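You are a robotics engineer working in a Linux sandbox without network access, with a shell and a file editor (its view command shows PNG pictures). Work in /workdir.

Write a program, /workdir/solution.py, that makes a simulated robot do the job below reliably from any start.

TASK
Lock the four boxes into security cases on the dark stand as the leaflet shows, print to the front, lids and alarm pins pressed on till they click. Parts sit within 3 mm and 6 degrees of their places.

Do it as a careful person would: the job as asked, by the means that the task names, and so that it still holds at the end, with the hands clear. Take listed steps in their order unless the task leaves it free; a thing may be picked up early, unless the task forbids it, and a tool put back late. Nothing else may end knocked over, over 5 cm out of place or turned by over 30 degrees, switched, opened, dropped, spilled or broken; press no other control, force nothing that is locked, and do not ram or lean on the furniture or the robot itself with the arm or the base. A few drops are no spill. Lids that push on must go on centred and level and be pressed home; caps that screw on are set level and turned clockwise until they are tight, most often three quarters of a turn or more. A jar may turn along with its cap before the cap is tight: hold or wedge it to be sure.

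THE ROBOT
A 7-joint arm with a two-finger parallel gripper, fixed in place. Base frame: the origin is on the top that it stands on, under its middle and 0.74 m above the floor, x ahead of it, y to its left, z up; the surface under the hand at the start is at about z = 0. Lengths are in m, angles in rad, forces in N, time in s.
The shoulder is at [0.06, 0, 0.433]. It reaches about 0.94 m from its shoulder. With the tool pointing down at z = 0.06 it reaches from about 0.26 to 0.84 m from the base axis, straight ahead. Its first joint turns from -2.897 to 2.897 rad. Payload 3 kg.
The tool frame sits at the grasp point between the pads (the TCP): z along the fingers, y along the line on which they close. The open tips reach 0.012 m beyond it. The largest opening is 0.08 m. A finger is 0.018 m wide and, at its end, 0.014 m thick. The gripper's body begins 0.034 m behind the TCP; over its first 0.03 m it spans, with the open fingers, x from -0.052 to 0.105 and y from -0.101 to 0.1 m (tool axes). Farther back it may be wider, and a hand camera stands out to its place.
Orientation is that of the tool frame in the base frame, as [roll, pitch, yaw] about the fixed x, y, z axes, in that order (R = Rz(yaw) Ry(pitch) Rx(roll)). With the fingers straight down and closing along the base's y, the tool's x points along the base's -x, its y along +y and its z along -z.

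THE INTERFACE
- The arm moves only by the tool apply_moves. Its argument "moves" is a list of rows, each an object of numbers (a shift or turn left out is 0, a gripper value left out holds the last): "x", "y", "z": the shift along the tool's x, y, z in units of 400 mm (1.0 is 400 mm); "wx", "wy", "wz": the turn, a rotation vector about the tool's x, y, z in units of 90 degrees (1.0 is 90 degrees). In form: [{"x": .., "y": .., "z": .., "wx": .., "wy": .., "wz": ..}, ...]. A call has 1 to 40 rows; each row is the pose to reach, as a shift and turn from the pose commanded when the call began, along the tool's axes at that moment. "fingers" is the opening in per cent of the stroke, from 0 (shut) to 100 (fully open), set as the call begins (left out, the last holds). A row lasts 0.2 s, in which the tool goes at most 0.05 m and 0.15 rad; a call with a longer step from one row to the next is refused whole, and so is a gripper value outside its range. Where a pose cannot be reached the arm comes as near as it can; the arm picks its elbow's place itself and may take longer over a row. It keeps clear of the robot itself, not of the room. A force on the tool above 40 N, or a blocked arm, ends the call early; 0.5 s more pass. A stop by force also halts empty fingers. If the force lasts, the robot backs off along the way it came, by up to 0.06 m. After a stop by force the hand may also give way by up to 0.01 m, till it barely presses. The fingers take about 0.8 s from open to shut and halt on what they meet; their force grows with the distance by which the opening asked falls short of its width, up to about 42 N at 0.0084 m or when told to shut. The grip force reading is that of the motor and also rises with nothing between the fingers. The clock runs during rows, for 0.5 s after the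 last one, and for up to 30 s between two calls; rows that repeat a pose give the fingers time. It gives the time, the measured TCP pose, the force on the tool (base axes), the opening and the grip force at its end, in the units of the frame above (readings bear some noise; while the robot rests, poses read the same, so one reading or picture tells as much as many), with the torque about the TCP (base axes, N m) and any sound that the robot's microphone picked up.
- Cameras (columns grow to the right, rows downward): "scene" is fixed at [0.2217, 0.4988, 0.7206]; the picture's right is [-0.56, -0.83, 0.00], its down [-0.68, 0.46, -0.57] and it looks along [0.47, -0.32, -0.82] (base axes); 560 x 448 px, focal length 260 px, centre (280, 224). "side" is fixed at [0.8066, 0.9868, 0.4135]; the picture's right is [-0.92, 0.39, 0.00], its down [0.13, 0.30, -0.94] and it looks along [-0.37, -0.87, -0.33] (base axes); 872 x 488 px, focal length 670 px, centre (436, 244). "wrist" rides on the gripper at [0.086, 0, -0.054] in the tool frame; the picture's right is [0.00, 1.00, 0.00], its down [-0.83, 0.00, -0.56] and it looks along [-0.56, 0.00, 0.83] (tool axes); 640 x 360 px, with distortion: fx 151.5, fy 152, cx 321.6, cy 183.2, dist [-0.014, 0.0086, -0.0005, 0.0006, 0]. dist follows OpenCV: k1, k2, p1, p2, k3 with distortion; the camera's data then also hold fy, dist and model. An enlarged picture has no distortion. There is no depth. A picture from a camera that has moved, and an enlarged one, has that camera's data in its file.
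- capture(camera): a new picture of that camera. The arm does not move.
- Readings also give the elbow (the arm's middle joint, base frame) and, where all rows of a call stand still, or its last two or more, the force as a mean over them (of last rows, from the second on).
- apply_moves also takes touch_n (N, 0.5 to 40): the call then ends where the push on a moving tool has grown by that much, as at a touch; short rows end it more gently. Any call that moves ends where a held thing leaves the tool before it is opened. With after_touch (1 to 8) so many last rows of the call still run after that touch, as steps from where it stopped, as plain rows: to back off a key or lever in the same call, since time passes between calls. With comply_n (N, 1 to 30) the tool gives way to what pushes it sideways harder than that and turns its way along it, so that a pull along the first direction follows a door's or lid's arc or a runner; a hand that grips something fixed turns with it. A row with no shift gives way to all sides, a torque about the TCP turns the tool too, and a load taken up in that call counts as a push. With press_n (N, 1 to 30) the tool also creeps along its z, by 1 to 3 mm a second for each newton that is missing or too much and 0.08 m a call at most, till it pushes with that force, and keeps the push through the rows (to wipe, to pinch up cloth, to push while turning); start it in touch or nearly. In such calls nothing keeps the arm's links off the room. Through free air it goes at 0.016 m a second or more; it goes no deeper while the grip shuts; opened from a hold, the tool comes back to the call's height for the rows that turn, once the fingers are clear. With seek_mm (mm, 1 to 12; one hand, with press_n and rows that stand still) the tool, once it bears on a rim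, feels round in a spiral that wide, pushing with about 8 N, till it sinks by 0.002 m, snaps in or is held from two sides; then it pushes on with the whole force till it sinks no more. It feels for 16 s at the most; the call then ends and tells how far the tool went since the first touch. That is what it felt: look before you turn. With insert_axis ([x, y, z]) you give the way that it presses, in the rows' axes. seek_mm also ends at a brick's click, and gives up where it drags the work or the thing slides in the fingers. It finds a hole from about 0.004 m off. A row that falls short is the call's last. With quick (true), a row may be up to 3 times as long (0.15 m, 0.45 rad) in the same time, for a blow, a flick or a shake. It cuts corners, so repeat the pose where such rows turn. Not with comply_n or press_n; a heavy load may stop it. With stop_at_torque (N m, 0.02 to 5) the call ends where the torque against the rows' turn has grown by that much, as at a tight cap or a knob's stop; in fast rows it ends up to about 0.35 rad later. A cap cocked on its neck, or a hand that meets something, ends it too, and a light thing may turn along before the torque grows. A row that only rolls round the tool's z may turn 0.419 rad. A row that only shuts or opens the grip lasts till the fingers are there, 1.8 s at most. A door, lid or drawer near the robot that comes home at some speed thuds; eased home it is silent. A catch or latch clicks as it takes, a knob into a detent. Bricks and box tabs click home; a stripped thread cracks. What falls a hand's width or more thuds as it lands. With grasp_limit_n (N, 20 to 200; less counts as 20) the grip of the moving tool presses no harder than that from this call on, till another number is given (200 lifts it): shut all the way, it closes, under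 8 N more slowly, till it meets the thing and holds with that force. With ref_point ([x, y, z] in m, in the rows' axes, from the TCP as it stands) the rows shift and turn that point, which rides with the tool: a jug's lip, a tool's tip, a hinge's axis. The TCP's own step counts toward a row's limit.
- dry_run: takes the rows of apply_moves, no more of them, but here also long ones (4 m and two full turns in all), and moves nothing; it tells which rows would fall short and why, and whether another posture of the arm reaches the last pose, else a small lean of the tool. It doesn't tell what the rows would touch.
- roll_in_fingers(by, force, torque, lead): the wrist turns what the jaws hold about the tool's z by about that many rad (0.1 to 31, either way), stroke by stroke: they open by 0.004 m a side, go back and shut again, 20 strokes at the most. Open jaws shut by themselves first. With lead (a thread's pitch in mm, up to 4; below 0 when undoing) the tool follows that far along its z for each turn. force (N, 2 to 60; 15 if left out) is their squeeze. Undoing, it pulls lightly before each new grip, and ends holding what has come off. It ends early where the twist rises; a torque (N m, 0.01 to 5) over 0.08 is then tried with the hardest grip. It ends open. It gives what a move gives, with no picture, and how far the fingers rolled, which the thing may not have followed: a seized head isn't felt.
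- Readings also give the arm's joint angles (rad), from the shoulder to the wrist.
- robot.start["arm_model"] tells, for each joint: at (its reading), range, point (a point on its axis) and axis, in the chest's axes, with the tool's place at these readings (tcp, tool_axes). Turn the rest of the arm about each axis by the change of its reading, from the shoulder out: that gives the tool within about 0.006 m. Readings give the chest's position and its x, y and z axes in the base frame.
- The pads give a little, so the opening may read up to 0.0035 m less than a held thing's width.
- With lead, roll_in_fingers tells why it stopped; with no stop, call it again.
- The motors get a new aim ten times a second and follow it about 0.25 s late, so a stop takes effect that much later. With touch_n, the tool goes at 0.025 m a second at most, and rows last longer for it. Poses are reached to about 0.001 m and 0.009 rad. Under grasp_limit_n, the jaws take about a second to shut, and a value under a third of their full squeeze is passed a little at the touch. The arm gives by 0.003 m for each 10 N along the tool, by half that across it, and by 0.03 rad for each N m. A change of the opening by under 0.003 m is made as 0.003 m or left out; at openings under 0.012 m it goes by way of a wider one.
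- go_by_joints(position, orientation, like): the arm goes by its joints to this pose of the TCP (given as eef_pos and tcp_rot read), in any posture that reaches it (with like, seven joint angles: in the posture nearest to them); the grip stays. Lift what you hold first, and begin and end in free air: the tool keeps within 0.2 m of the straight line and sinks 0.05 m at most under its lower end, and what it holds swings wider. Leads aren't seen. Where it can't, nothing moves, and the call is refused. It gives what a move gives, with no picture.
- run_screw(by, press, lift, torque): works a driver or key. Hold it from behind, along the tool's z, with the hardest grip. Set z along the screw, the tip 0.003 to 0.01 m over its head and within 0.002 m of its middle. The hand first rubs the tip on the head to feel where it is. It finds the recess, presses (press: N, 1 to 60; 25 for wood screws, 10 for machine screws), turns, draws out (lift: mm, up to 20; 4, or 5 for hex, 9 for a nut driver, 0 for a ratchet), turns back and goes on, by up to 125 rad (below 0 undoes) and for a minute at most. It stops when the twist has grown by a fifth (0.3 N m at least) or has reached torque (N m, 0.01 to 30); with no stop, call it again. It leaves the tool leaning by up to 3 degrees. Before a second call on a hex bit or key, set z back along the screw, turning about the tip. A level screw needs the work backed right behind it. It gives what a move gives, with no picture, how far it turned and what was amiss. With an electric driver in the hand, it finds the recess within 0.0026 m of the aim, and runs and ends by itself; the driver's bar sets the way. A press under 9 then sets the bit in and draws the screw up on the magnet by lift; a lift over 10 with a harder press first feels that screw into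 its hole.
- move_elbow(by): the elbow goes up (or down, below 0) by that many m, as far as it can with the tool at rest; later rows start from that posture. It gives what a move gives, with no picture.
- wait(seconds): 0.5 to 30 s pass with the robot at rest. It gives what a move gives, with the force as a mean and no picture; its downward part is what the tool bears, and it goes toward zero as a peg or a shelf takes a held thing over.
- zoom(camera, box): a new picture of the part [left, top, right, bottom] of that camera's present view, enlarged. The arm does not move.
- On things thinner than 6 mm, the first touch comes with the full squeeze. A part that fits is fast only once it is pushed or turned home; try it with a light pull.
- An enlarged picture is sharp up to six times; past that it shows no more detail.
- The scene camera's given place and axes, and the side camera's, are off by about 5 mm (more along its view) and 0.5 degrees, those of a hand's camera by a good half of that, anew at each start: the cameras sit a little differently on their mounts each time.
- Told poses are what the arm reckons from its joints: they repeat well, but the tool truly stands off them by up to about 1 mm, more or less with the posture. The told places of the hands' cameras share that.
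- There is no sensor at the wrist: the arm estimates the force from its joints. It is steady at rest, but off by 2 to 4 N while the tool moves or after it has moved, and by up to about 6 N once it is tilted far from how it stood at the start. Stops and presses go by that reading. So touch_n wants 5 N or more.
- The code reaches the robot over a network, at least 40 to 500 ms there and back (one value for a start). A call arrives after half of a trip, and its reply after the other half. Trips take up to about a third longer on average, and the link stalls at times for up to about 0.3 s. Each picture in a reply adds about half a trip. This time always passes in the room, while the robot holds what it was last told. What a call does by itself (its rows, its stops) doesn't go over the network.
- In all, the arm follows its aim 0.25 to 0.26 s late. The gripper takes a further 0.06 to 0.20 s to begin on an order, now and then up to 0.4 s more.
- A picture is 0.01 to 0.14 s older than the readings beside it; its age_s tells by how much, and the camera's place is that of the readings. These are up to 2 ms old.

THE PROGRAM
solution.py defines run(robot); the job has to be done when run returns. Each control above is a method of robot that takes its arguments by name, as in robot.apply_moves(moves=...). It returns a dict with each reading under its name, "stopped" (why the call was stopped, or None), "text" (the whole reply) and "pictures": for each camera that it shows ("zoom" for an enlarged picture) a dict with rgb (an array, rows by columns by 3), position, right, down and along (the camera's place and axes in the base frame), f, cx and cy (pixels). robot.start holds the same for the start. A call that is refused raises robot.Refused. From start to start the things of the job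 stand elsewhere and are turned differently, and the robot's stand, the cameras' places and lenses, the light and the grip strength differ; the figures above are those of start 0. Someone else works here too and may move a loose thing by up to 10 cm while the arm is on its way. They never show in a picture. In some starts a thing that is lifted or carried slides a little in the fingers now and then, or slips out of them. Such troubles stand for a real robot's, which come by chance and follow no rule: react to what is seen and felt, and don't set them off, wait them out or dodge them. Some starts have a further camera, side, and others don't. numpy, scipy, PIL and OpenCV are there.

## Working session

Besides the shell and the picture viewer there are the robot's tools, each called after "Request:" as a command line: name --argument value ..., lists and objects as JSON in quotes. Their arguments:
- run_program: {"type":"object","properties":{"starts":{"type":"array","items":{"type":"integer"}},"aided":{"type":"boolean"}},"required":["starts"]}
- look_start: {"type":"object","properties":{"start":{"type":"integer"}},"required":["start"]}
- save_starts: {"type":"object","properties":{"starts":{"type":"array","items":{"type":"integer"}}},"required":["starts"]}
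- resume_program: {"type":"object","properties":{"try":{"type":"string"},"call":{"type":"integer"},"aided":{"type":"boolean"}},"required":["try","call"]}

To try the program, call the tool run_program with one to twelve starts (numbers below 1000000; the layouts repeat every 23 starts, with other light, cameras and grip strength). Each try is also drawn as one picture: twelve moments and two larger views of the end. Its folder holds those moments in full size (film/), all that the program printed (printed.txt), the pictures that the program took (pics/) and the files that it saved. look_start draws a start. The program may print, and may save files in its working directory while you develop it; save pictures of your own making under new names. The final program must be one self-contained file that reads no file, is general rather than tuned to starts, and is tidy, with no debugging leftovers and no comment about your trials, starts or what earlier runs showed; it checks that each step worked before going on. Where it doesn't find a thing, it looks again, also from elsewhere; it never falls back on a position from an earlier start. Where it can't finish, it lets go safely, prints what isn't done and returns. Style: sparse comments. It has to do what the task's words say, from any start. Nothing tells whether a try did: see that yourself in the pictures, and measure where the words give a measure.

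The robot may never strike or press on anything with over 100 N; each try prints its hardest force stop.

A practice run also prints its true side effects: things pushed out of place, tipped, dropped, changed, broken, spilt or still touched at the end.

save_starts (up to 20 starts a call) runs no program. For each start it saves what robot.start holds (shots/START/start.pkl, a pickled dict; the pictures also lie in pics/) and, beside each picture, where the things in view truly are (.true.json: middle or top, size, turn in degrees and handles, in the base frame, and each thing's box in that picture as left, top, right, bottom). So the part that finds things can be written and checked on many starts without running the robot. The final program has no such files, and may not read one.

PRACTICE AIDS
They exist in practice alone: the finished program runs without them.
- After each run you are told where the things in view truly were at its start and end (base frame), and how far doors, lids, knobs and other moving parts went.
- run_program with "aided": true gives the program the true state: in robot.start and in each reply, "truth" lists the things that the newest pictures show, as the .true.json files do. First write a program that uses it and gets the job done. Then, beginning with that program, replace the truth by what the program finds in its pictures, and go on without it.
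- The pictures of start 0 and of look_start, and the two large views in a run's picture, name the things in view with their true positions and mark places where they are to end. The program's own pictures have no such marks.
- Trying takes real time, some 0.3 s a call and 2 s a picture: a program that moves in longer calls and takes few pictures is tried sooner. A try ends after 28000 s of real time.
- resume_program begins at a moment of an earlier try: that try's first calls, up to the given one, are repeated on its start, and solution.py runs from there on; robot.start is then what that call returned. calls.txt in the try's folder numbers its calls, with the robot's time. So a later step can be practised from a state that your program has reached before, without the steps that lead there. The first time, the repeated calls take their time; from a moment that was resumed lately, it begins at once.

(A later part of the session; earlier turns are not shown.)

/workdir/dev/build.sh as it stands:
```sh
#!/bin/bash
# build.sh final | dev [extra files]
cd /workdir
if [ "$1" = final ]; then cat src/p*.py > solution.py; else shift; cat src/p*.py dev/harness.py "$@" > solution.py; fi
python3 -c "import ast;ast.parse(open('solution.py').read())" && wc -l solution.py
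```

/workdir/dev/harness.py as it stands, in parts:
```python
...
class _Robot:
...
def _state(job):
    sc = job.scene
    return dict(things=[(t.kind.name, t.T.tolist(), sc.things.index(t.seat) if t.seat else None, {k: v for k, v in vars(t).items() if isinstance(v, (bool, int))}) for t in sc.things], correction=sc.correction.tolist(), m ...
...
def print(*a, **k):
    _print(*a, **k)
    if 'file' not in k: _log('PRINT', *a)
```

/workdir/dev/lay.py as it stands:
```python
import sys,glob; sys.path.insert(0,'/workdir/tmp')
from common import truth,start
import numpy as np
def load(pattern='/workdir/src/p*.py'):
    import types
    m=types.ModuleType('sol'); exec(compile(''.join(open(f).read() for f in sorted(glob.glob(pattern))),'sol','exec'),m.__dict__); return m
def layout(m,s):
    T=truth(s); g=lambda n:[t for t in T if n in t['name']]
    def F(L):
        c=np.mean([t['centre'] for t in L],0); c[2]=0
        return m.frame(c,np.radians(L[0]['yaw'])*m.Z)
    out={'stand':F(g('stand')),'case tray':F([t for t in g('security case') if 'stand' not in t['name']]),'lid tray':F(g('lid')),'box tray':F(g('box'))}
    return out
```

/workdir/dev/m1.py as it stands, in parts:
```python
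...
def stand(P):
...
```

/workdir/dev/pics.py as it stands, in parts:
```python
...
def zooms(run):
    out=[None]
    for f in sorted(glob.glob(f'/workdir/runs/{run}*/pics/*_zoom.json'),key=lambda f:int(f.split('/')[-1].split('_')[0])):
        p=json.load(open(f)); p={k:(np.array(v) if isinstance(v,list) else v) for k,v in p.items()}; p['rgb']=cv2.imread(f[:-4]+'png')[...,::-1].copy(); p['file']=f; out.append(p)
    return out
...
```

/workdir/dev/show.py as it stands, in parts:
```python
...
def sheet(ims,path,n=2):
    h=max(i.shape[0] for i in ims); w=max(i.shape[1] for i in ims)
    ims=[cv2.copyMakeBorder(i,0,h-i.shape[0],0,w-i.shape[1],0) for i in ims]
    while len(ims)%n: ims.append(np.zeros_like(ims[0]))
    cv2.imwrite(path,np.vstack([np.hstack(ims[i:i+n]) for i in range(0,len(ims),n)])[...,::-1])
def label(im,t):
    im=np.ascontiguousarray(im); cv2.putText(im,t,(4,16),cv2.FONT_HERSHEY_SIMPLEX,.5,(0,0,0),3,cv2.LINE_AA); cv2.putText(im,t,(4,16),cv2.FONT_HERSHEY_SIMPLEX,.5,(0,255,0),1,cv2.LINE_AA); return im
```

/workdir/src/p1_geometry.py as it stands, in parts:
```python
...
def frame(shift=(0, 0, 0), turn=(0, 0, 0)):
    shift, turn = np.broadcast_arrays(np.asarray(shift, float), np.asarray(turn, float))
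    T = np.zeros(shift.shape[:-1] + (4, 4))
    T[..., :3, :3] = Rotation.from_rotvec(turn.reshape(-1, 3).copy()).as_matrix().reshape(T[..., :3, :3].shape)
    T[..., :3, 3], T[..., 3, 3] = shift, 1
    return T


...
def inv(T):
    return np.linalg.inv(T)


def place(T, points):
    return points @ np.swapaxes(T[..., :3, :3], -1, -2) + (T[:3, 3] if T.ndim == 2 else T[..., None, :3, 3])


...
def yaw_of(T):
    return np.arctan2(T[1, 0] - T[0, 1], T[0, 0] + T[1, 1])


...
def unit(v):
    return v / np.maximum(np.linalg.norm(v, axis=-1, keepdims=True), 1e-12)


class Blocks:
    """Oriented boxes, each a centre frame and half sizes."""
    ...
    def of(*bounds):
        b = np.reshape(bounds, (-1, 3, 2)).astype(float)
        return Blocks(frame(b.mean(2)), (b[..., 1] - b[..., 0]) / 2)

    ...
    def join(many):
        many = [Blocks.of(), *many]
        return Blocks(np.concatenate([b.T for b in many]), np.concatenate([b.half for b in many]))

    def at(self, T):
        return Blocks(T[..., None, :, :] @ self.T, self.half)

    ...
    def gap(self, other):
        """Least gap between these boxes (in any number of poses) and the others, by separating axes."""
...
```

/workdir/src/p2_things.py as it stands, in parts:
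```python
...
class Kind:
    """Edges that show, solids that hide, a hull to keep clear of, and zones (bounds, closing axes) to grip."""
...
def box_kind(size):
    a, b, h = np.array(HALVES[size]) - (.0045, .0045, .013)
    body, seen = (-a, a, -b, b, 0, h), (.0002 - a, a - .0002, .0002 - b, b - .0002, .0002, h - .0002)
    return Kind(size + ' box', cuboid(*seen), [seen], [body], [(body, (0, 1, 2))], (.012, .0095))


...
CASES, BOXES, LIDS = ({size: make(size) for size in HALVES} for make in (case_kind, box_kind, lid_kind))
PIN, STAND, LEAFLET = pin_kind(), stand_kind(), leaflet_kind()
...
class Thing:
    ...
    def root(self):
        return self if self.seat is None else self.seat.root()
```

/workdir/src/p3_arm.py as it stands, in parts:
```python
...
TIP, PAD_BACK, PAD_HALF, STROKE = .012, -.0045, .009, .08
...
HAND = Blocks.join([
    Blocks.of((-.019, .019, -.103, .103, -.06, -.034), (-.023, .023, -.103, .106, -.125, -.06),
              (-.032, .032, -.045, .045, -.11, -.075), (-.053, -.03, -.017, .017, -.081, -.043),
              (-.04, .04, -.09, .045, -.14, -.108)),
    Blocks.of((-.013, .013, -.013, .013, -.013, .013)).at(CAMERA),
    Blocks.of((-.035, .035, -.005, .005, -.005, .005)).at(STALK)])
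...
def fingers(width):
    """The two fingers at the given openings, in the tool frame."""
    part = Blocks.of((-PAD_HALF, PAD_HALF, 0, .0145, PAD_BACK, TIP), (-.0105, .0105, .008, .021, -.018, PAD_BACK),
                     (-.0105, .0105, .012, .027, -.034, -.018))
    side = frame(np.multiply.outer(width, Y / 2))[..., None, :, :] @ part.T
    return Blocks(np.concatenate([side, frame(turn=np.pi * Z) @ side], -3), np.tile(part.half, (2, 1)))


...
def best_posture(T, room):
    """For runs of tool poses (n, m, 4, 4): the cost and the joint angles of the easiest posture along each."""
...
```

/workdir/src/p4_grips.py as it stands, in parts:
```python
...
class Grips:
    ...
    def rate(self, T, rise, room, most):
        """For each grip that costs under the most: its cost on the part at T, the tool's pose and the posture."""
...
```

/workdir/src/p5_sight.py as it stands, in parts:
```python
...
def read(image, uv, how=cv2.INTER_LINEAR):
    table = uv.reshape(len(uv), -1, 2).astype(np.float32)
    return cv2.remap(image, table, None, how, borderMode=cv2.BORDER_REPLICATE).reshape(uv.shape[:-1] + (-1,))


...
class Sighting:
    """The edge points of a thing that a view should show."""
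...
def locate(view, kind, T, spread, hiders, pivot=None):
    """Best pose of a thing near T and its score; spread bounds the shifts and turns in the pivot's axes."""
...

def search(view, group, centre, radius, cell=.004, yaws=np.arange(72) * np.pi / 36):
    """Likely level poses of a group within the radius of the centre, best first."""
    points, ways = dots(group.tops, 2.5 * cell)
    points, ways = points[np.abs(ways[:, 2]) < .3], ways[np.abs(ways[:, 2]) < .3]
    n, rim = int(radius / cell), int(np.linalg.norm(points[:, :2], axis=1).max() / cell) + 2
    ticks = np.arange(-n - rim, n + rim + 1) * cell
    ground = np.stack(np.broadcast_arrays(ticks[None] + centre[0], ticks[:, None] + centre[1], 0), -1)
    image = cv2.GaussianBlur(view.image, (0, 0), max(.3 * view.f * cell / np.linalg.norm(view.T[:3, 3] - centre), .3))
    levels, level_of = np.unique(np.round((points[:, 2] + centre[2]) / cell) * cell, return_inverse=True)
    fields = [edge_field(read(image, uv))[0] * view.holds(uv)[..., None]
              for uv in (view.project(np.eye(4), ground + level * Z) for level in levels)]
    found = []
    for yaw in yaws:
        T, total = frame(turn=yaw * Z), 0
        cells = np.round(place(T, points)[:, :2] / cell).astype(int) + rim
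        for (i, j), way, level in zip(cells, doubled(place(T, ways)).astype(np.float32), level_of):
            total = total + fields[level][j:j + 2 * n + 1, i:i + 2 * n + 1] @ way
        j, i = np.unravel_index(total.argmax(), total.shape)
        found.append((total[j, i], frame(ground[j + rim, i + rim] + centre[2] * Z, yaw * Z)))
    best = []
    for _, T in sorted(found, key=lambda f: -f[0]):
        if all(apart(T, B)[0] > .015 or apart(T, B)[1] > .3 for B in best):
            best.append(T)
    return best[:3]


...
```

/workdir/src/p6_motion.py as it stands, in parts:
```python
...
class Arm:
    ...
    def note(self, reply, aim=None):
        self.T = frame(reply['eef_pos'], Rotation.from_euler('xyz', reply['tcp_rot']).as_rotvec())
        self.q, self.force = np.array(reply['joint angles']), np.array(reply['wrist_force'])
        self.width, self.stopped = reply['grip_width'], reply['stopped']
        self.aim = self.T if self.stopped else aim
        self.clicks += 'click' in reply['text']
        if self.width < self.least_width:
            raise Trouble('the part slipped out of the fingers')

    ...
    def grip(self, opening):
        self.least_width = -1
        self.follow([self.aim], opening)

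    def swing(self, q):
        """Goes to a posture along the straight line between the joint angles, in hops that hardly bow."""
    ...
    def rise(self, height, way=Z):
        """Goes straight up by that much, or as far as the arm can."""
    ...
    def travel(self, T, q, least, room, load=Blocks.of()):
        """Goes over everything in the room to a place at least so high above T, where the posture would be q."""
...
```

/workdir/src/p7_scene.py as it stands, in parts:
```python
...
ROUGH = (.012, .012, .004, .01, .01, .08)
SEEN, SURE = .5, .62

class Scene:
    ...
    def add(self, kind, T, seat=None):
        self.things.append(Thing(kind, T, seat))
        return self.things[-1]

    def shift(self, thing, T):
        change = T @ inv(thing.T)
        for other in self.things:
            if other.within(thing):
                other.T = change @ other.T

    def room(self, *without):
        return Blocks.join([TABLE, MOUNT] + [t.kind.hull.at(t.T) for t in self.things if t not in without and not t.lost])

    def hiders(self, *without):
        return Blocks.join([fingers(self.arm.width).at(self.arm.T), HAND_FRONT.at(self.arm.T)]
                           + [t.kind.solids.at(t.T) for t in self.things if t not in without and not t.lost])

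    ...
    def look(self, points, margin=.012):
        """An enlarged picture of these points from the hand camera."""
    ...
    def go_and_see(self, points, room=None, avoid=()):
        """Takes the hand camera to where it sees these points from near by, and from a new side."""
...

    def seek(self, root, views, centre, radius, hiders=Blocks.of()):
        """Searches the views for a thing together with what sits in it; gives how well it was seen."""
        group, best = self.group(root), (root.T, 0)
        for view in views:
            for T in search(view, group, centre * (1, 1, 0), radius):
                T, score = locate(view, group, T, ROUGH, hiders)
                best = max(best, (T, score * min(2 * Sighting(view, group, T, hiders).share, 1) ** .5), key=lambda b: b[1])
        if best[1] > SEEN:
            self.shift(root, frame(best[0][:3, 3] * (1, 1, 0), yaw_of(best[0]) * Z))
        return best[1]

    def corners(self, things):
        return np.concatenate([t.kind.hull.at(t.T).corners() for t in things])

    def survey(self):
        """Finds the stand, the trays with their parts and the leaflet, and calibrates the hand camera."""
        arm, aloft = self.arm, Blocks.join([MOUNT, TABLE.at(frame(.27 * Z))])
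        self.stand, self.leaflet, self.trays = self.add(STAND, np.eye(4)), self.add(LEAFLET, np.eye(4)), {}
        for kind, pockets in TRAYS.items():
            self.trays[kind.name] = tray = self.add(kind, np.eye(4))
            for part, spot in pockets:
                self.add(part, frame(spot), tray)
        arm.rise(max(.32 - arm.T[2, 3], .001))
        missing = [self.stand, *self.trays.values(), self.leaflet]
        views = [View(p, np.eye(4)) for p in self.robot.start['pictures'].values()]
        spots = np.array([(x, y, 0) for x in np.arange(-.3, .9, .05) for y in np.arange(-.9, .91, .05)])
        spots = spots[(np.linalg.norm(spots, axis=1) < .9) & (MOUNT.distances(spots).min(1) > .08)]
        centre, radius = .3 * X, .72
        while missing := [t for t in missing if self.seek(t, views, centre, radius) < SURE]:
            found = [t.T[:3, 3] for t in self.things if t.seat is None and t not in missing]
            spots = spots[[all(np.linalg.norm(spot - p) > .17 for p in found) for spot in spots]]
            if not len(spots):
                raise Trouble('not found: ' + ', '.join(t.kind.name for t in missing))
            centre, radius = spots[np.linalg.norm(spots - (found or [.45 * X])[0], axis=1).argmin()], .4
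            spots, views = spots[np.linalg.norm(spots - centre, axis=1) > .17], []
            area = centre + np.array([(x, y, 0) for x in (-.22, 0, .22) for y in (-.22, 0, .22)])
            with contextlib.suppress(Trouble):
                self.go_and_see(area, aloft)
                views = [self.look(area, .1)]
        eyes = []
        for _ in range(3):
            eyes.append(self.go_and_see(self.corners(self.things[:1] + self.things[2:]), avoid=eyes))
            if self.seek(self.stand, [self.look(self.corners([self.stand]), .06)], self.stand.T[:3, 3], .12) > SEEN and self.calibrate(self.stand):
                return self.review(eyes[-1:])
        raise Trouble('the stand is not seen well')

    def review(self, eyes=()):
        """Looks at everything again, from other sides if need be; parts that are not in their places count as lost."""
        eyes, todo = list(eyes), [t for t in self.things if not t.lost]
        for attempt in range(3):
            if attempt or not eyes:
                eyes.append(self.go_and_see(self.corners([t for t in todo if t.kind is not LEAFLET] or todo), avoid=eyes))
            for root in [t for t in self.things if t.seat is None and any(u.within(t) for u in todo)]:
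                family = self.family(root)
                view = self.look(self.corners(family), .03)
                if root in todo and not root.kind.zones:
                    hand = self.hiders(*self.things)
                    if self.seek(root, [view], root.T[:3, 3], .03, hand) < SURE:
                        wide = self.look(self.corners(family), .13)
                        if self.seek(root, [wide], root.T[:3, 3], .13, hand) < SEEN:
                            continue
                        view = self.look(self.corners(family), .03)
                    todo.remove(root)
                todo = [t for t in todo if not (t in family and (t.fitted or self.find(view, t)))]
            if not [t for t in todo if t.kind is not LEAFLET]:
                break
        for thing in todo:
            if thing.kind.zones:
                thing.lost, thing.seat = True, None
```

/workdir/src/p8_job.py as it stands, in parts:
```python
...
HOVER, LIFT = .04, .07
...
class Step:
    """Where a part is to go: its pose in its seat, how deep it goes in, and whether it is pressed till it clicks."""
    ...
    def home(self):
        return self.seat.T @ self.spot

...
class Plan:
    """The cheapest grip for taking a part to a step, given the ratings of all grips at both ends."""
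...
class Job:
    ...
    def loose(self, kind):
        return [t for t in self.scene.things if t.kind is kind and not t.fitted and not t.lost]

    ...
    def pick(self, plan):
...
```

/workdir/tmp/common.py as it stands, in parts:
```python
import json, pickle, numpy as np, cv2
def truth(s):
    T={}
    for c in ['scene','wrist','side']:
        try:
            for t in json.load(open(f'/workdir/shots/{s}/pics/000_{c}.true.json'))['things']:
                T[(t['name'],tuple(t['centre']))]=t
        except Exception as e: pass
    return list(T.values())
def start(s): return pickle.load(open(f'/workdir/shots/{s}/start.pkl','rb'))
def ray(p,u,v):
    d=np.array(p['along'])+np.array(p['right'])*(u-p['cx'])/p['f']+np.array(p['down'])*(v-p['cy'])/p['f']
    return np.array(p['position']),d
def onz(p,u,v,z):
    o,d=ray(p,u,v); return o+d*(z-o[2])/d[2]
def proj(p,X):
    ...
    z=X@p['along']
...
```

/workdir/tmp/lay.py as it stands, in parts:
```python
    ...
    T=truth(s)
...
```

```bash
cd /workdir
python3 - <<'EOF'
p='src/p7_scene.py'; s=open(p).read()
a=s.index("    def seek(self"); b=s.index("    def corners(")
s=s[:a]+'''    def seek(self, root, views, centre, radius, swing=np.pi):
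        """Searches the views for a thing together with what sits in it; gives how well it was seen."""
        if root.kind is LEAFLET:
            front = self.trays['lid tray'].T
            centre, radius, yaws = place(front, LEAFLET_PLACE), .13, yaw_of(front) + np.arange(-.3, .31, .06)
        else:
            yaws = yaw_of(root.T) + np.arange(-swing, swing, .087)
        group, best, hand = self.group(root), (root.T, 0), self.hiders(*self.things)
        for view in views:
            for T in search(view, group, centre * (1, 1, 0), radius, yaws):
                T, score = locate(view, group, T, ROUGH, hand)
                best = max(best, (T, score * min(2 * Sighting(view, group, T, hand).share, 1) ** .5), key=lambda b: b[1])
        if best[1] > SEEN:
            self.shift(root, frame(best[0][:3, 3] * (1, 1, 0), yaw_of(best[0]) * Z))
        return best[1]

'''+s[b:]
s=s.replace('''        while missing := [t for t in missing if self.seek(t, views, centre, radius) < SURE]:
''','''        while missing := [t for t in missing if self.seek(t, views, centre, radius) < SURE]:
''')
s=s.replace("        missing = [self.stand, *self.trays.values(), self.leaflet]\n","        missing = [self.stand, *self.trays.values()]\n")
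s=s.replace("found = [t.T[:3, 3] for t in self.things if t.seat is None and t not in missing]","found = [t.T[:3, 3] for t in (self.stand, *self.trays.values()) if t not in missing]")
s=s.replace('''        eyes = []
        for _ in range(3):
            eyes.append(self.go_and_see(self.corners(self.things[:1] + self.things[2:]), avoid=eyes))
''','''        eyes, self.leaflet.T = [], self.trays['lid tray'].T @ frame(LEAFLET_PLACE)
        for _ in range(3):
            eyes.append(self.go_and_see(self.corners(self.things[:1] + self.things[2:]), aloft, eyes))
''')
s=s.replace('''                    hand = self.hiders(*self.things)
                    if self.seek(root, [view], root.T[:3, 3], .03, hand) < SURE:''','''                    if self.seek(root, [view], root.T[:3, 3], .03, .2) < SURE:''')
s=s.replace("self.seek(root, [wide], root.T[:3, 3], .13, hand)","self.seek(root, [wide], root.T[:3, 3], .13, .8)")
s=s.replace("view = self.look(self.corners(family), .03)\n                if root in todo","view = self.look(self.corners(family), .1 if root.kind is LEAFLET else .03)\n                if root in todo")
s=s.replace("            if not [t for t in todo if t.kind is not LEAFLET]:\n","            if not todo:\n")
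s=s.replace("SEEN, SURE =","LEAFLET_PLACE = np.array([.1, .1, 0])\nSEEN, SURE =")
open(p,'w').write(s)
p='src/p5_sight.py'; s=open(p).read()
s=s.replace("def search(view, group, centre, radius, cell=.004, yaws=np.arange(72) * np.pi / 36):","def search(view, group, centre, radius, yaws, cell=.004):")
open(p,'w').write(s)
p='src/p2_things.py'; s=open(p).read()
s=s.replace('''    body, seen = (-a, a, -b, b, 0, h), (.0002 - a, a - .0002, .0002 - b, b - .0002, .0002, h - .0002)
''','''    u, v = a - .0003, b - (.0005 if size == 'wide' else .0002)
    body, seen = (-a, a, -b, b, 0, h), (-u, u, -v, v, .0003, h - .0003)
''')
open(p,'w').write(s)
p='src/p6_motion.py'; s=open(p).read()
s=s.replace("self.clicks += 'click' in reply['text']","self.clicks += any(word in line for line in reply['text'].splitlines() if line.startswith('heard') for word in ('click', 'snap'))")
open(p,'w').write(s)
EOF
cat > dev/drops.py <<'EOF'
def run(robot):
    robot = _Robot(robot); job = Job(robot); sc, arm = job.scene, job.arm
    rng = np.random.default_rng(int(abs(robot.start['eef_pos'][0]) * 1e5)); DROPS = []
    sc.survey()
    st = sc.stand.T
    areas = [(-.07, 0), (.06, 0), (.22, .15), (-.22, .14), (0, -.11), (.3, .15), (-.32, .14), (-.28, 0), (.25, -.02), (0, .15), (-.13, -.11), (.13, -.11)]
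    kinds = [CASES['tall'], CASES['wide'], BOXES['tall'], BOXES['wide'], LIDS['wide'], LIDS['tall'], PIN]
    order = [kinds[i] for i in rng.permutation(7)] + [kinds[i] for i in rng.permutation(7)][:4]
    for kind, ai in zip(order, rng.permutation(len(areas))):
        try:
            G = job.grips[kind]; best = None
            for p in job.loose(kind):
                take = G.rate(p.T, LIFT, sc.room(p), 1.)
                pl = Plan(p, Step(kind, p.seat, inv(p.seat.T) @ p.T), G, take, take)
                if best is None or pl.cost < best.cost: best = pl
            if not np.isfinite(best.cost): continue
            job.pick(best); part = best.part
            c = place(st, np.array([*areas[ai], 0.]))
            try:
                opts = []
                for _ in range(60):
                    Tp = frame(turn=rng.uniform(0, 6.3) * Z) @ frame(turn=rng.choice([.2, .5, .8, 1.1]) * unit(np.r_[rng.normal(size=2), 0])) @ frame(turn=yaw_of(part.T) * Z)
                    Tp[:3, 3] = c + rng.uniform(.07, .14) * Z - Tp[:3, :3] @ kind.hull.T[0, :3, 3]
                    opts.append(Tp @ best.grip)
                opts = np.array(opts); room = sc.room(part)
                cost, q = best_posture(opts[:, None], room)
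                ok = np.where((cost < .5) & (Blocks.join([HAND, fingers(.08), kind.hull.at(job.held)]).at(opts).gap(room) > .02) & (opts[:, 2, 2] < -.45))[0]
                k = ok[0] if len(ok) else cost.argmin()
                arm.travel(opts[k], q[k, 0], 0, room, kind.hull.at(job.held))
            except Trouble as e: print('carry', e)
            T = arm.T @ job.held; part.lost, part.seat = True, None
            arm.grip(STROKE); arm.rise(.08)
            c = T[:3, 3] * (1, 1, 0); zone = Blocks.of((-.12, .12, -.12, .12, 0, .13)).at(frame(c))
            eyes, idx, hid = [], [], []
            pts = c + np.array([(x, y, .02) for x in (-.1, 0, .1) for y in (-.1, 0, .1)])
            for _ in range(3):
                eyes.append(sc.go_and_see(pts, Blocks.join([sc.room(), zone]), eyes)); v = sc.look(pts, .04); idx.append(v.index); hid.append((arm.T, arm.width))
            DROPS.append(dict(kind=kind.name, T=T, idx=idx, hands=hid, state=_state(job), truth=robot.truth))
            sc.add(Kind('junk', [], [(-.06, .06, -.06, .06, 0, .09)]), frame(c)).junk = True
        except Trouble as e:
            print('skip', e); arm.grip(STROKE); arm.rise(.08)
    _pk.dump(DROPS, open('drops.pkl', 'wb')); _pk.dump(_REC, open('rec.pkl', 'wb'))
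EOF
dev/build.sh dev dev/drops.py
```

```text
1295 solution.py
```

Request:
run_program --starts '[5,6,8,10]' --aided true

```text
start 5: the program ran to its end; ended at 298 s after 149 calls; force stops 0; side effects: none; picture: runs/009_start5/film.png
truly, at the start (base frame, m): security case stand middle [0.427, -0.194, 0.013], turned 179.0 degrees; tall security case middle [0.765, -0.301, 0.055], turned 179.0 degrees; face serum box middle [0.195, -0.325, 0.049], turned -180.0 degrees; tall security case middle [0.64, -0.3, 0.055], turned 179.0 degrees; face serum box middle [0.095, -0.325, 0.049], turned -180.0 degrees; wide security case middle [0.766, -0.221, 0.039], turned 179.0 degrees; whitening strips box middle [0.195, -0.245, 0.033], turned -180.0 degrees; wide security case middle [0.641, -0.22, 0.039], turned 179.0 degrees; whitening strips box middle [0.095, -0.245, 0.033], turned -180.0 degrees; short case lid middle [0.5, -0.423, 0.016], turned -175.0 degrees; alarm pin middle [0.07, -0.18, 0.03], turned 180.0 degrees; short case lid middle [0.376, -0.433, 0.016], turned -175.0 degrees; alarm pin middle [0.12, -0.18, 0.03], turned -180.0 degrees; long case lid middle [0.494, -0.343, 0.016], turned -175.0 degrees; alarm pin middle [0.17, -0.18, 0.03], turned -180.0 degrees; long case lid middle [0.369, -0.354, 0.016], turned -175.0 degrees
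truly, at the end (base frame, m): security case stand middle [0.427, -0.194, 0.013], turned 179.0 degrees; tall security case middle [0.766, -0.3, 0.055], turned 180.0 degrees; face serum box middle [0.706, -0.411, 0.016], turned -11.0 degrees; tall security case middle [0.668, 0.007, 0.02], turned 104.0 degrees; face serum box middle [0.078, -0.299, 0.047], turned -156.0 degrees; wide security case middle [0.765, -0.221, 0.039], turned -179.0 degrees; whitening strips box middle [0.447, -0.093, 0.025], turned -1.0 degrees; wide security case middle [0.185, -0.11, 0.042], turned 87.0 degrees; whitening strips box middle [0.095, -0.245, 0.033], turned 178.0 degrees; short case lid middle [0.344, -0.064, 0.011], turned 4.0 degrees; alarm pin middle [0.07, -0.18, 0.03], turned 180.0 degrees; short case lid middle [0.724, -0.176, 0.019], turned -1.0 degrees; alarm pin middle [0.12, -0.18, 0.03], turned 180.0 degrees; long case lid middle [0.187, -0.338, 0.027], turned -45.0 degrees; alarm pin middle [0.171, -0.181, 0.03], turned 179.0 degrees; long case lid middle [0.484, -0.197, 0.037], turned -177.0 degrees
carry the part slipped out of the fingers

start 6: the program ran to its end; ended at 136 s after 58 calls; force stops 0; side effects: none; picture: runs/009_start6/film.png
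truly, at the start (base frame, m): security case stand middle [0.47, 0.201, 0.013], turned -143.0 degrees; tall security case middle [0.784, 0.374, 0.055], turned -135.0 degrees; face serum box middle [0.403, -0.057, 0.049], turned -135.0 degrees; tall security case middle [0.696, 0.286, 0.055], turned -135.0 degrees; face serum box middle [0.332, -0.127, 0.049], turned -135.0 degrees; wide security case middle [0.728, 0.43, 0.039], turned -135.0 degrees; whitening strips box middle [0.346, 0.0, 0.033], turned -135.0 degrees; wide security case middle [0.639, 0.342, 0.039], turned -135.0 degrees; whitening strips box middle [0.276, -0.071, 0.033], turned -135.0 degrees; short case lid middle [0.686, 0.069, 0.016], turned -140.0 degrees; alarm pin middle [0.212, -0.042, 0.03], turned -135.0 degrees; short case lid middle [0.59, -0.012, 0.016], turned -140.0 degrees; alarm pin middle [0.247, -0.007, 0.03], turned -135.0 degrees; long case lid middle [0.634, 0.13, 0.016], turned -140.0 degrees; alarm pin middle [0.283, 0.028, 0.03], turned -135.0 degrees; long case lid middle [0.538, 0.05, 0.016], turned -140.0 degrees
truly, at the end (base frame, m): security case stand middle [0.47, 0.201, 0.013], turned -143.0 degrees; tall security case middle [0.784, 0.374, 0.055], turned -135.0 degrees; face serum box middle [0.462, 0.426, 0.016], turned 57.0 degrees; tall security case middle [0.363, 0.14, 0.04], turned -24.0 degrees; face serum box middle [0.332, -0.127, 0.049], turned -135.0 degrees; wide security case middle [0.728, 0.43, 0.039], turned -135.0 degrees; whitening strips box middle [0.346, 0.0, 0.033], turned -135.0 degrees; wide security case middle [0.639, 0.342, 0.039], turned -135.0 degrees; whitening strips box middle [0.276, -0.071, 0.033], turned -135.0 degrees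; short case lid middle [0.686, 0.069, 0.016], turned -140.0 degrees; alarm pin middle [0.212, -0.043, 0.03], turned -135.0 degrees; short case lid middle [0.59, -0.012, 0.016], turned -140.0 degrees; alarm pin middle [0.247, -0.007, 0.03], turned -135.0 degrees; long case lid middle [0.634, 0.13, 0.016], turned -140.0 degrees; alarm pin middle [0.283, 0.028, 0.03], turned -135.0 degrees; long case lid middle [0.538, 0.05, 0.016], turned -140.0 degrees
skip no clear way for the arm
skip no clear way for the arm
skip no clear way for the arm
skip no clear way for the arm
skip no clear way for the arm
skip no clear way for the arm
skip no clear way for the arm
skip no clear way for the arm
skip no clear way for the arm
skip no clear way for the arm

start 8: the program ran to its end; ended at 306 s after 147 calls; force stops 0; side effects: none; picture: runs/009_start8/film.png
truly, at the start (base frame, m): security case stand middle [0.412, -0.198, 0.013], turned 168.0 degrees; tall security case middle [0.769, -0.29, 0.055], turned 180.0 degrees; face serum box middle [0.195, -0.325, 0.049], turned -180.0 degrees; tall security case middle [0.644, -0.29, 0.055], turned 180.0 degrees; face serum box middle [0.095, -0.325, 0.049], turned -180.0 degrees; wide security case middle [0.769, -0.21, 0.039], turned 180.0 degrees; whitening strips box middle [0.195, -0.245, 0.033], turned -180.0 degrees; wide security case middle [0.644, -0.21, 0.039], turned 180.0 degrees; whitening strips box middle [0.095, -0.245, 0.033], turned -180.0 degrees; short case lid middle [0.453, -0.429, 0.016], turned 178.0 degrees; alarm pin middle [0.07, -0.18, 0.03], turned 180.0 degrees; short case lid middle [0.328, -0.425, 0.016], turned 178.0 degrees; alarm pin middle [0.12, -0.18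, 0.03], turned -180.0 degrees; long case lid middle [0.456, -0.349, 0.016], turned 178.0 degrees; alarm pin middle [0.17, -0.18, 0.03], turned -180.0 degrees; long case lid middle [0.331, -0.345, 0.016], turned 178.0 degrees
truly, at the end (base frame, m): security case stand middle [0.412, -0.198, 0.013], turned 168.0 degrees; tall security case middle [0.448, 0.07, 0.02], turned -78.0 degrees; face serum box middle [0.607, -0.306, 0.032], turned -54.0 degrees; tall security case middle [0.125, -0.286, 0.067], turned 163.0 degrees; face serum box middle [0.095, -0.325, 0.049], turned 180.0 degrees; wide security case middle [0.474, -0.006, 0.017], turned -178.0 degrees; whitening strips box middle [0.608, -0.397, 0.029], turned 92.0 degrees; wide security case middle [0.604, -0.096, 0.017], turned -74.0 degrees; whitening strips box middle [0.095, -0.244, 0.033], turned -179.0 degrees; short case lid middle [0.453, -0.429, 0.016], turned 178.0 degrees; alarm pin middle [0.07, -0.18, 0.03], turned 180.0 degrees; short case lid middle [0.37, -0.342, 0.037], turned 109.0 degrees; alarm pin middle [0.12, -0.18, 0.03], turned 180.0 degrees; long case lid middle [0.489, -0.156, 0.043], turned 55.0 degrees; alarm pin middle [0.17, -0.18, 0.03], turned 180.0 degrees; long case lid middle [0.331, -0.344, 0.016], turned 178.0 degrees

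start 10: the program ran to its end; ended at 318 s after 138 calls; force stops 0; side effects: none; picture: runs/009_start10/film.png
truly, at the start (base frame, m): security case stand middle [0.463, 0.178, 0.013], turned -139.0 degrees; tall security case middle [0.783, 0.357, 0.055], turned -140.0 degrees; face serum box middle [0.403, -0.057, 0.049], turned -135.0 degrees; tall security case middle [0.687, 0.276, 0.055], turned -140.0 degrees; face serum box middle [0.332, -0.127, 0.049], turned -135.0 degrees; wide security case middle [0.731, 0.418, 0.039], turned -140.0 degrees; whitening strips box middle [0.346, 0.0, 0.033], turned -135.0 degrees; wide security case middle [0.636, 0.337, 0.039], turned -140.0 degrees; whitening strips box middle [0.276, -0.071, 0.033], turned -135.0 degrees; short case lid middle [0.685, 0.068, 0.016], turned -141.0 degrees; alarm pin middle [0.212, -0.042, 0.03], turned -135.0 degrees; short case lid middle [0.588, -0.01, 0.016], turned -141.0 degrees; alarm pin middle [0.247, -0.007, 0.03], turned -135.0 degrees; long case lid middle [0.635, 0.131, 0.016], turned -141.0 degrees; alarm pin middle [0.283, 0.028, 0.03], turned -135.0 degrees; long case lid middle [0.538, 0.052, 0.016], turned -141.0 degrees
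truly, at the end (base frame, m): security case stand middle [0.463, 0.178, 0.013], turned -139.0 degrees; tall security case middle [0.783, 0.357, 0.055], turned -140.0 degrees; face serum box middle [0.67, 0.467, 0.021], turned -32.0 degrees; tall security case middle [0.796, 0.163, 0.036], turned -19.0 degrees; face serum box middle [0.421, 0.331, 0.021], turned 0.0 degrees; wide security case middle [0.731, 0.418, 0.039], turned -139.0 degrees; whitening strips box middle [0.819, 0.252, 0.013], turned 83.0 degrees; wide security case middle [0.636, 0.336, 0.039], turned -139.0 degrees; whitening strips box middle [0.361, 0.302, 0.029], turned 153.0 degrees; short case lid middle [0.685, 0.068, 0.016], turned -141.0 degrees; alarm pin middle [0.212, -0.042, 0.03], turned -135.0 degrees; short case lid middle [0.588, -0.01, 0.016], turned -141.0 degrees; alarm pin middle [0.247, -0.007, 0.03], turned -135.0 degrees; long case lid middle [0.635, 0.131, 0.016], turned -141.0 degrees; alarm pin middle [0.41, -0.066, 0.017], turned -5.0 degrees; long case lid middle [0.538, 0.052, 0.016], turned -141.0 degrees
skip the tall lid is not where it was
skip the wide lid is not where it was
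```

```bash
cd /workdir/dev; cat > dsheet.py <<'EOF'
from lay import *; from pics import *; from show import *
import pickle
ims=[]
for run in sys.argv[1:]:
    D=pickle.load(open(glob.glob(f'/workdir/runs/{run}/drops.pkl')[0],'rb')); Zs=zooms(run)
    for k,d in enumerate(D):
        ims.append(label(cv2.resize(Zs[d['idx'][0]]['rgb'],None,fx=.75,fy=.75,interpolation=cv2.INTER_AREA),f"{run[4:]} {k} {d['kind']} f{Zs[d['idx'][0]]['f']:.0f}"))
sheet(ims,'/workdir/tmp/a.png',4)
EOF
python3 dsheet.py 009_start5 009_start8
```

```text
(no output)
```

View /workdir/tmp/a.png

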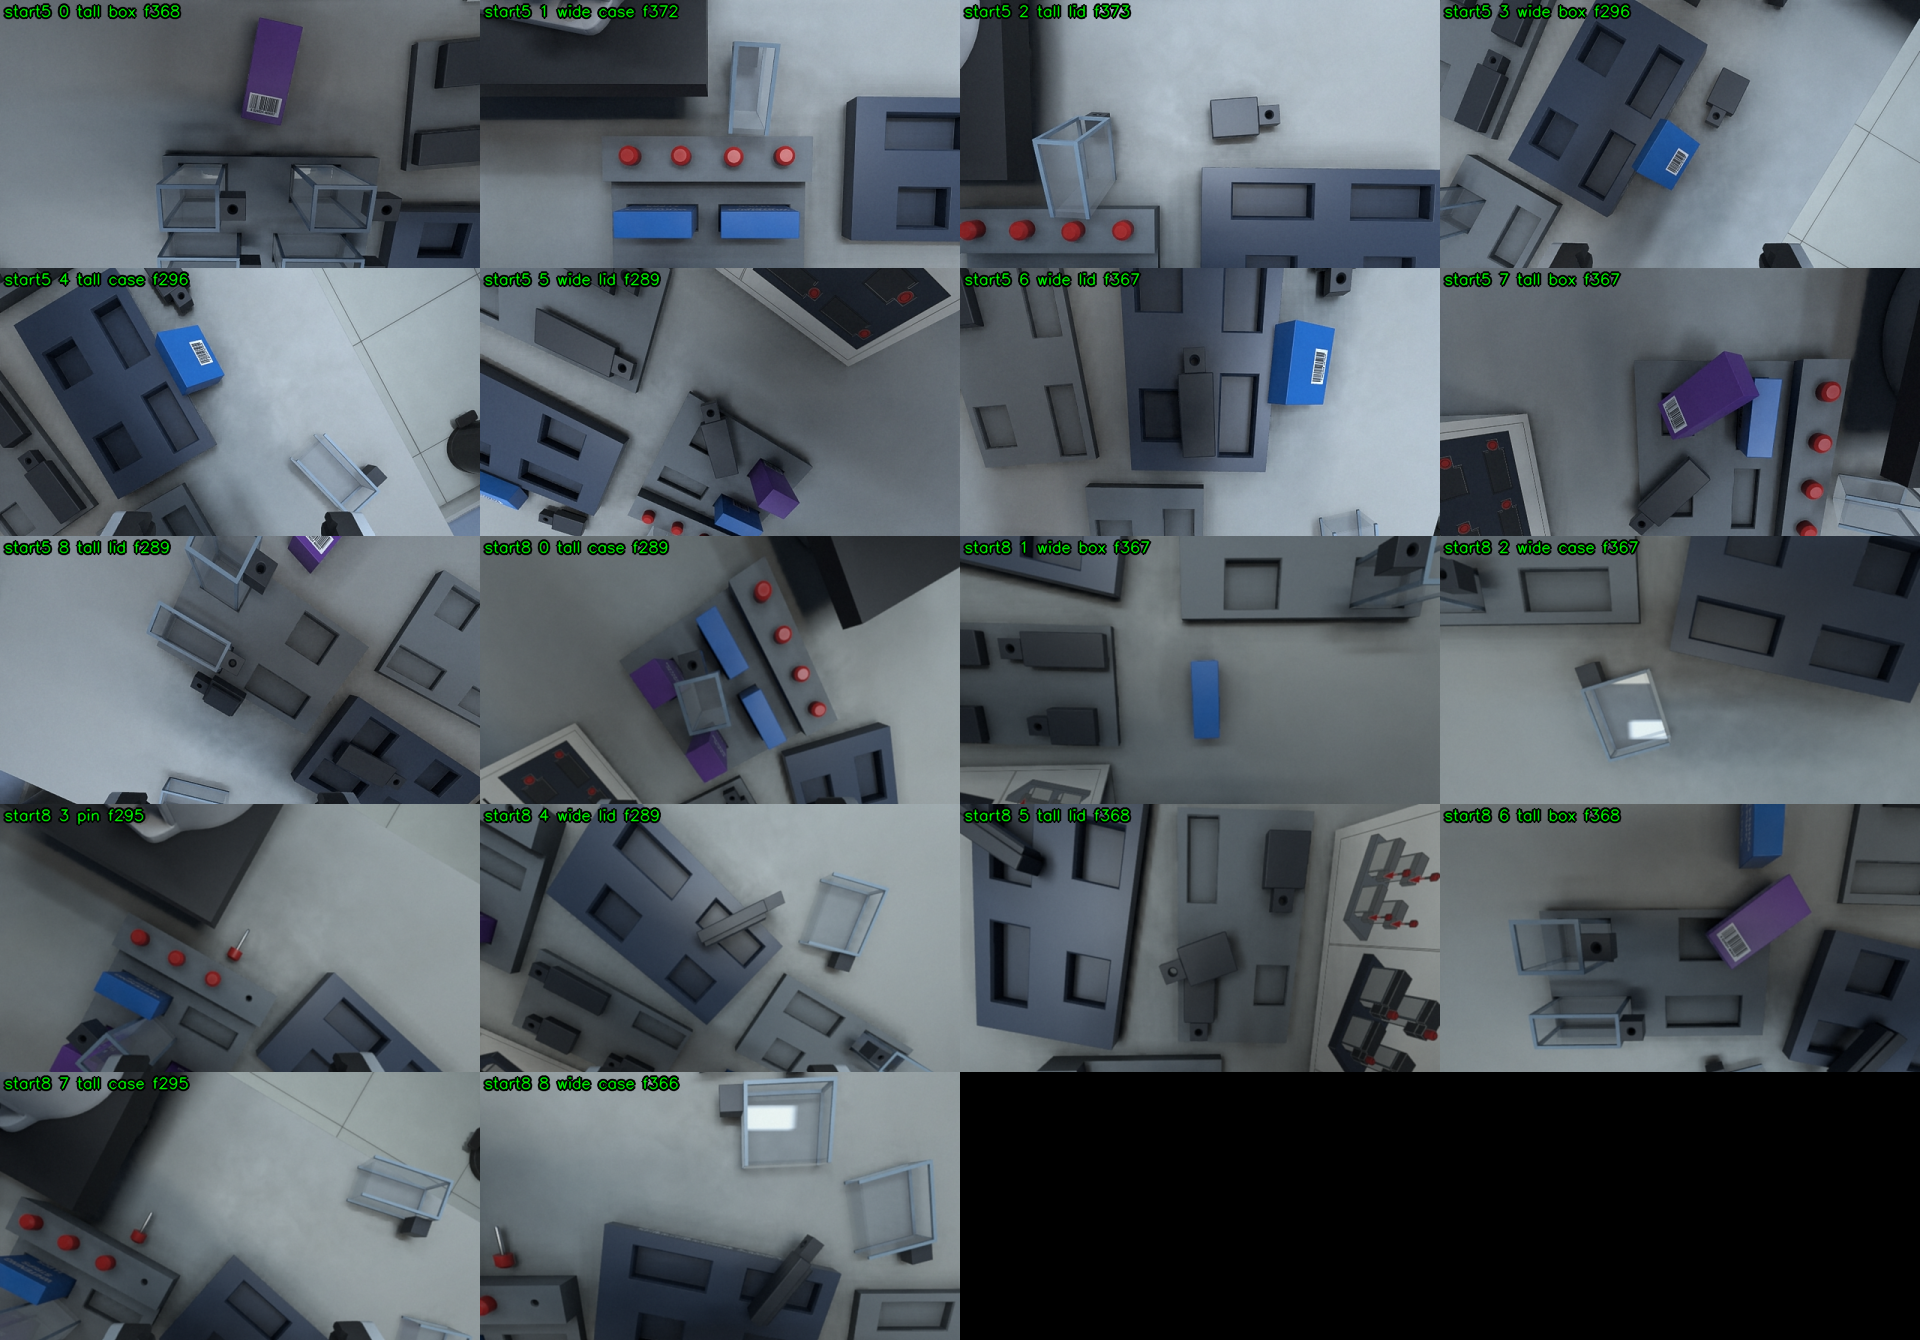

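```bash
cd /workdir; wc -l src/*.py dev/*.py
```

```text
   126 src/p1_geometry.py
   141 src/p2_things.py
   127 src/p3_arm.py
    59 src/p4_grips.py
   169 src/p5_sight.py
   163 src/p6_motion.py
   193 src/p7_scene.py
   195 src/p8_job.py
    21 dev/aided.py
    16 dev/dims.py
    42 dev/drops.py
     8 dev/dsheet.py
    42 dev/fake.py
    97 dev/geo.py
    80 dev/harness.py
    13 dev/lay.py
    19 dev/lidtest.py
    36 dev/m1.py
    45 dev/m2.py
    17 dev/m3.py
    29 dev/m4.py
    20 dev/m5.py
    12 dev/main.py
     7 dev/pics.py
    46 dev/plan_test.py
    13 dev/s1.py
    17 dev/s2.py
    16 dev/show.py
     9 dev/st.py
    11 dev/t10.py
    22 dev/t9.py
    25 dev/v1.py
    33 dev/v2.py
    28 dev/v3.py
     9 dev/view.py
  1906 total
```

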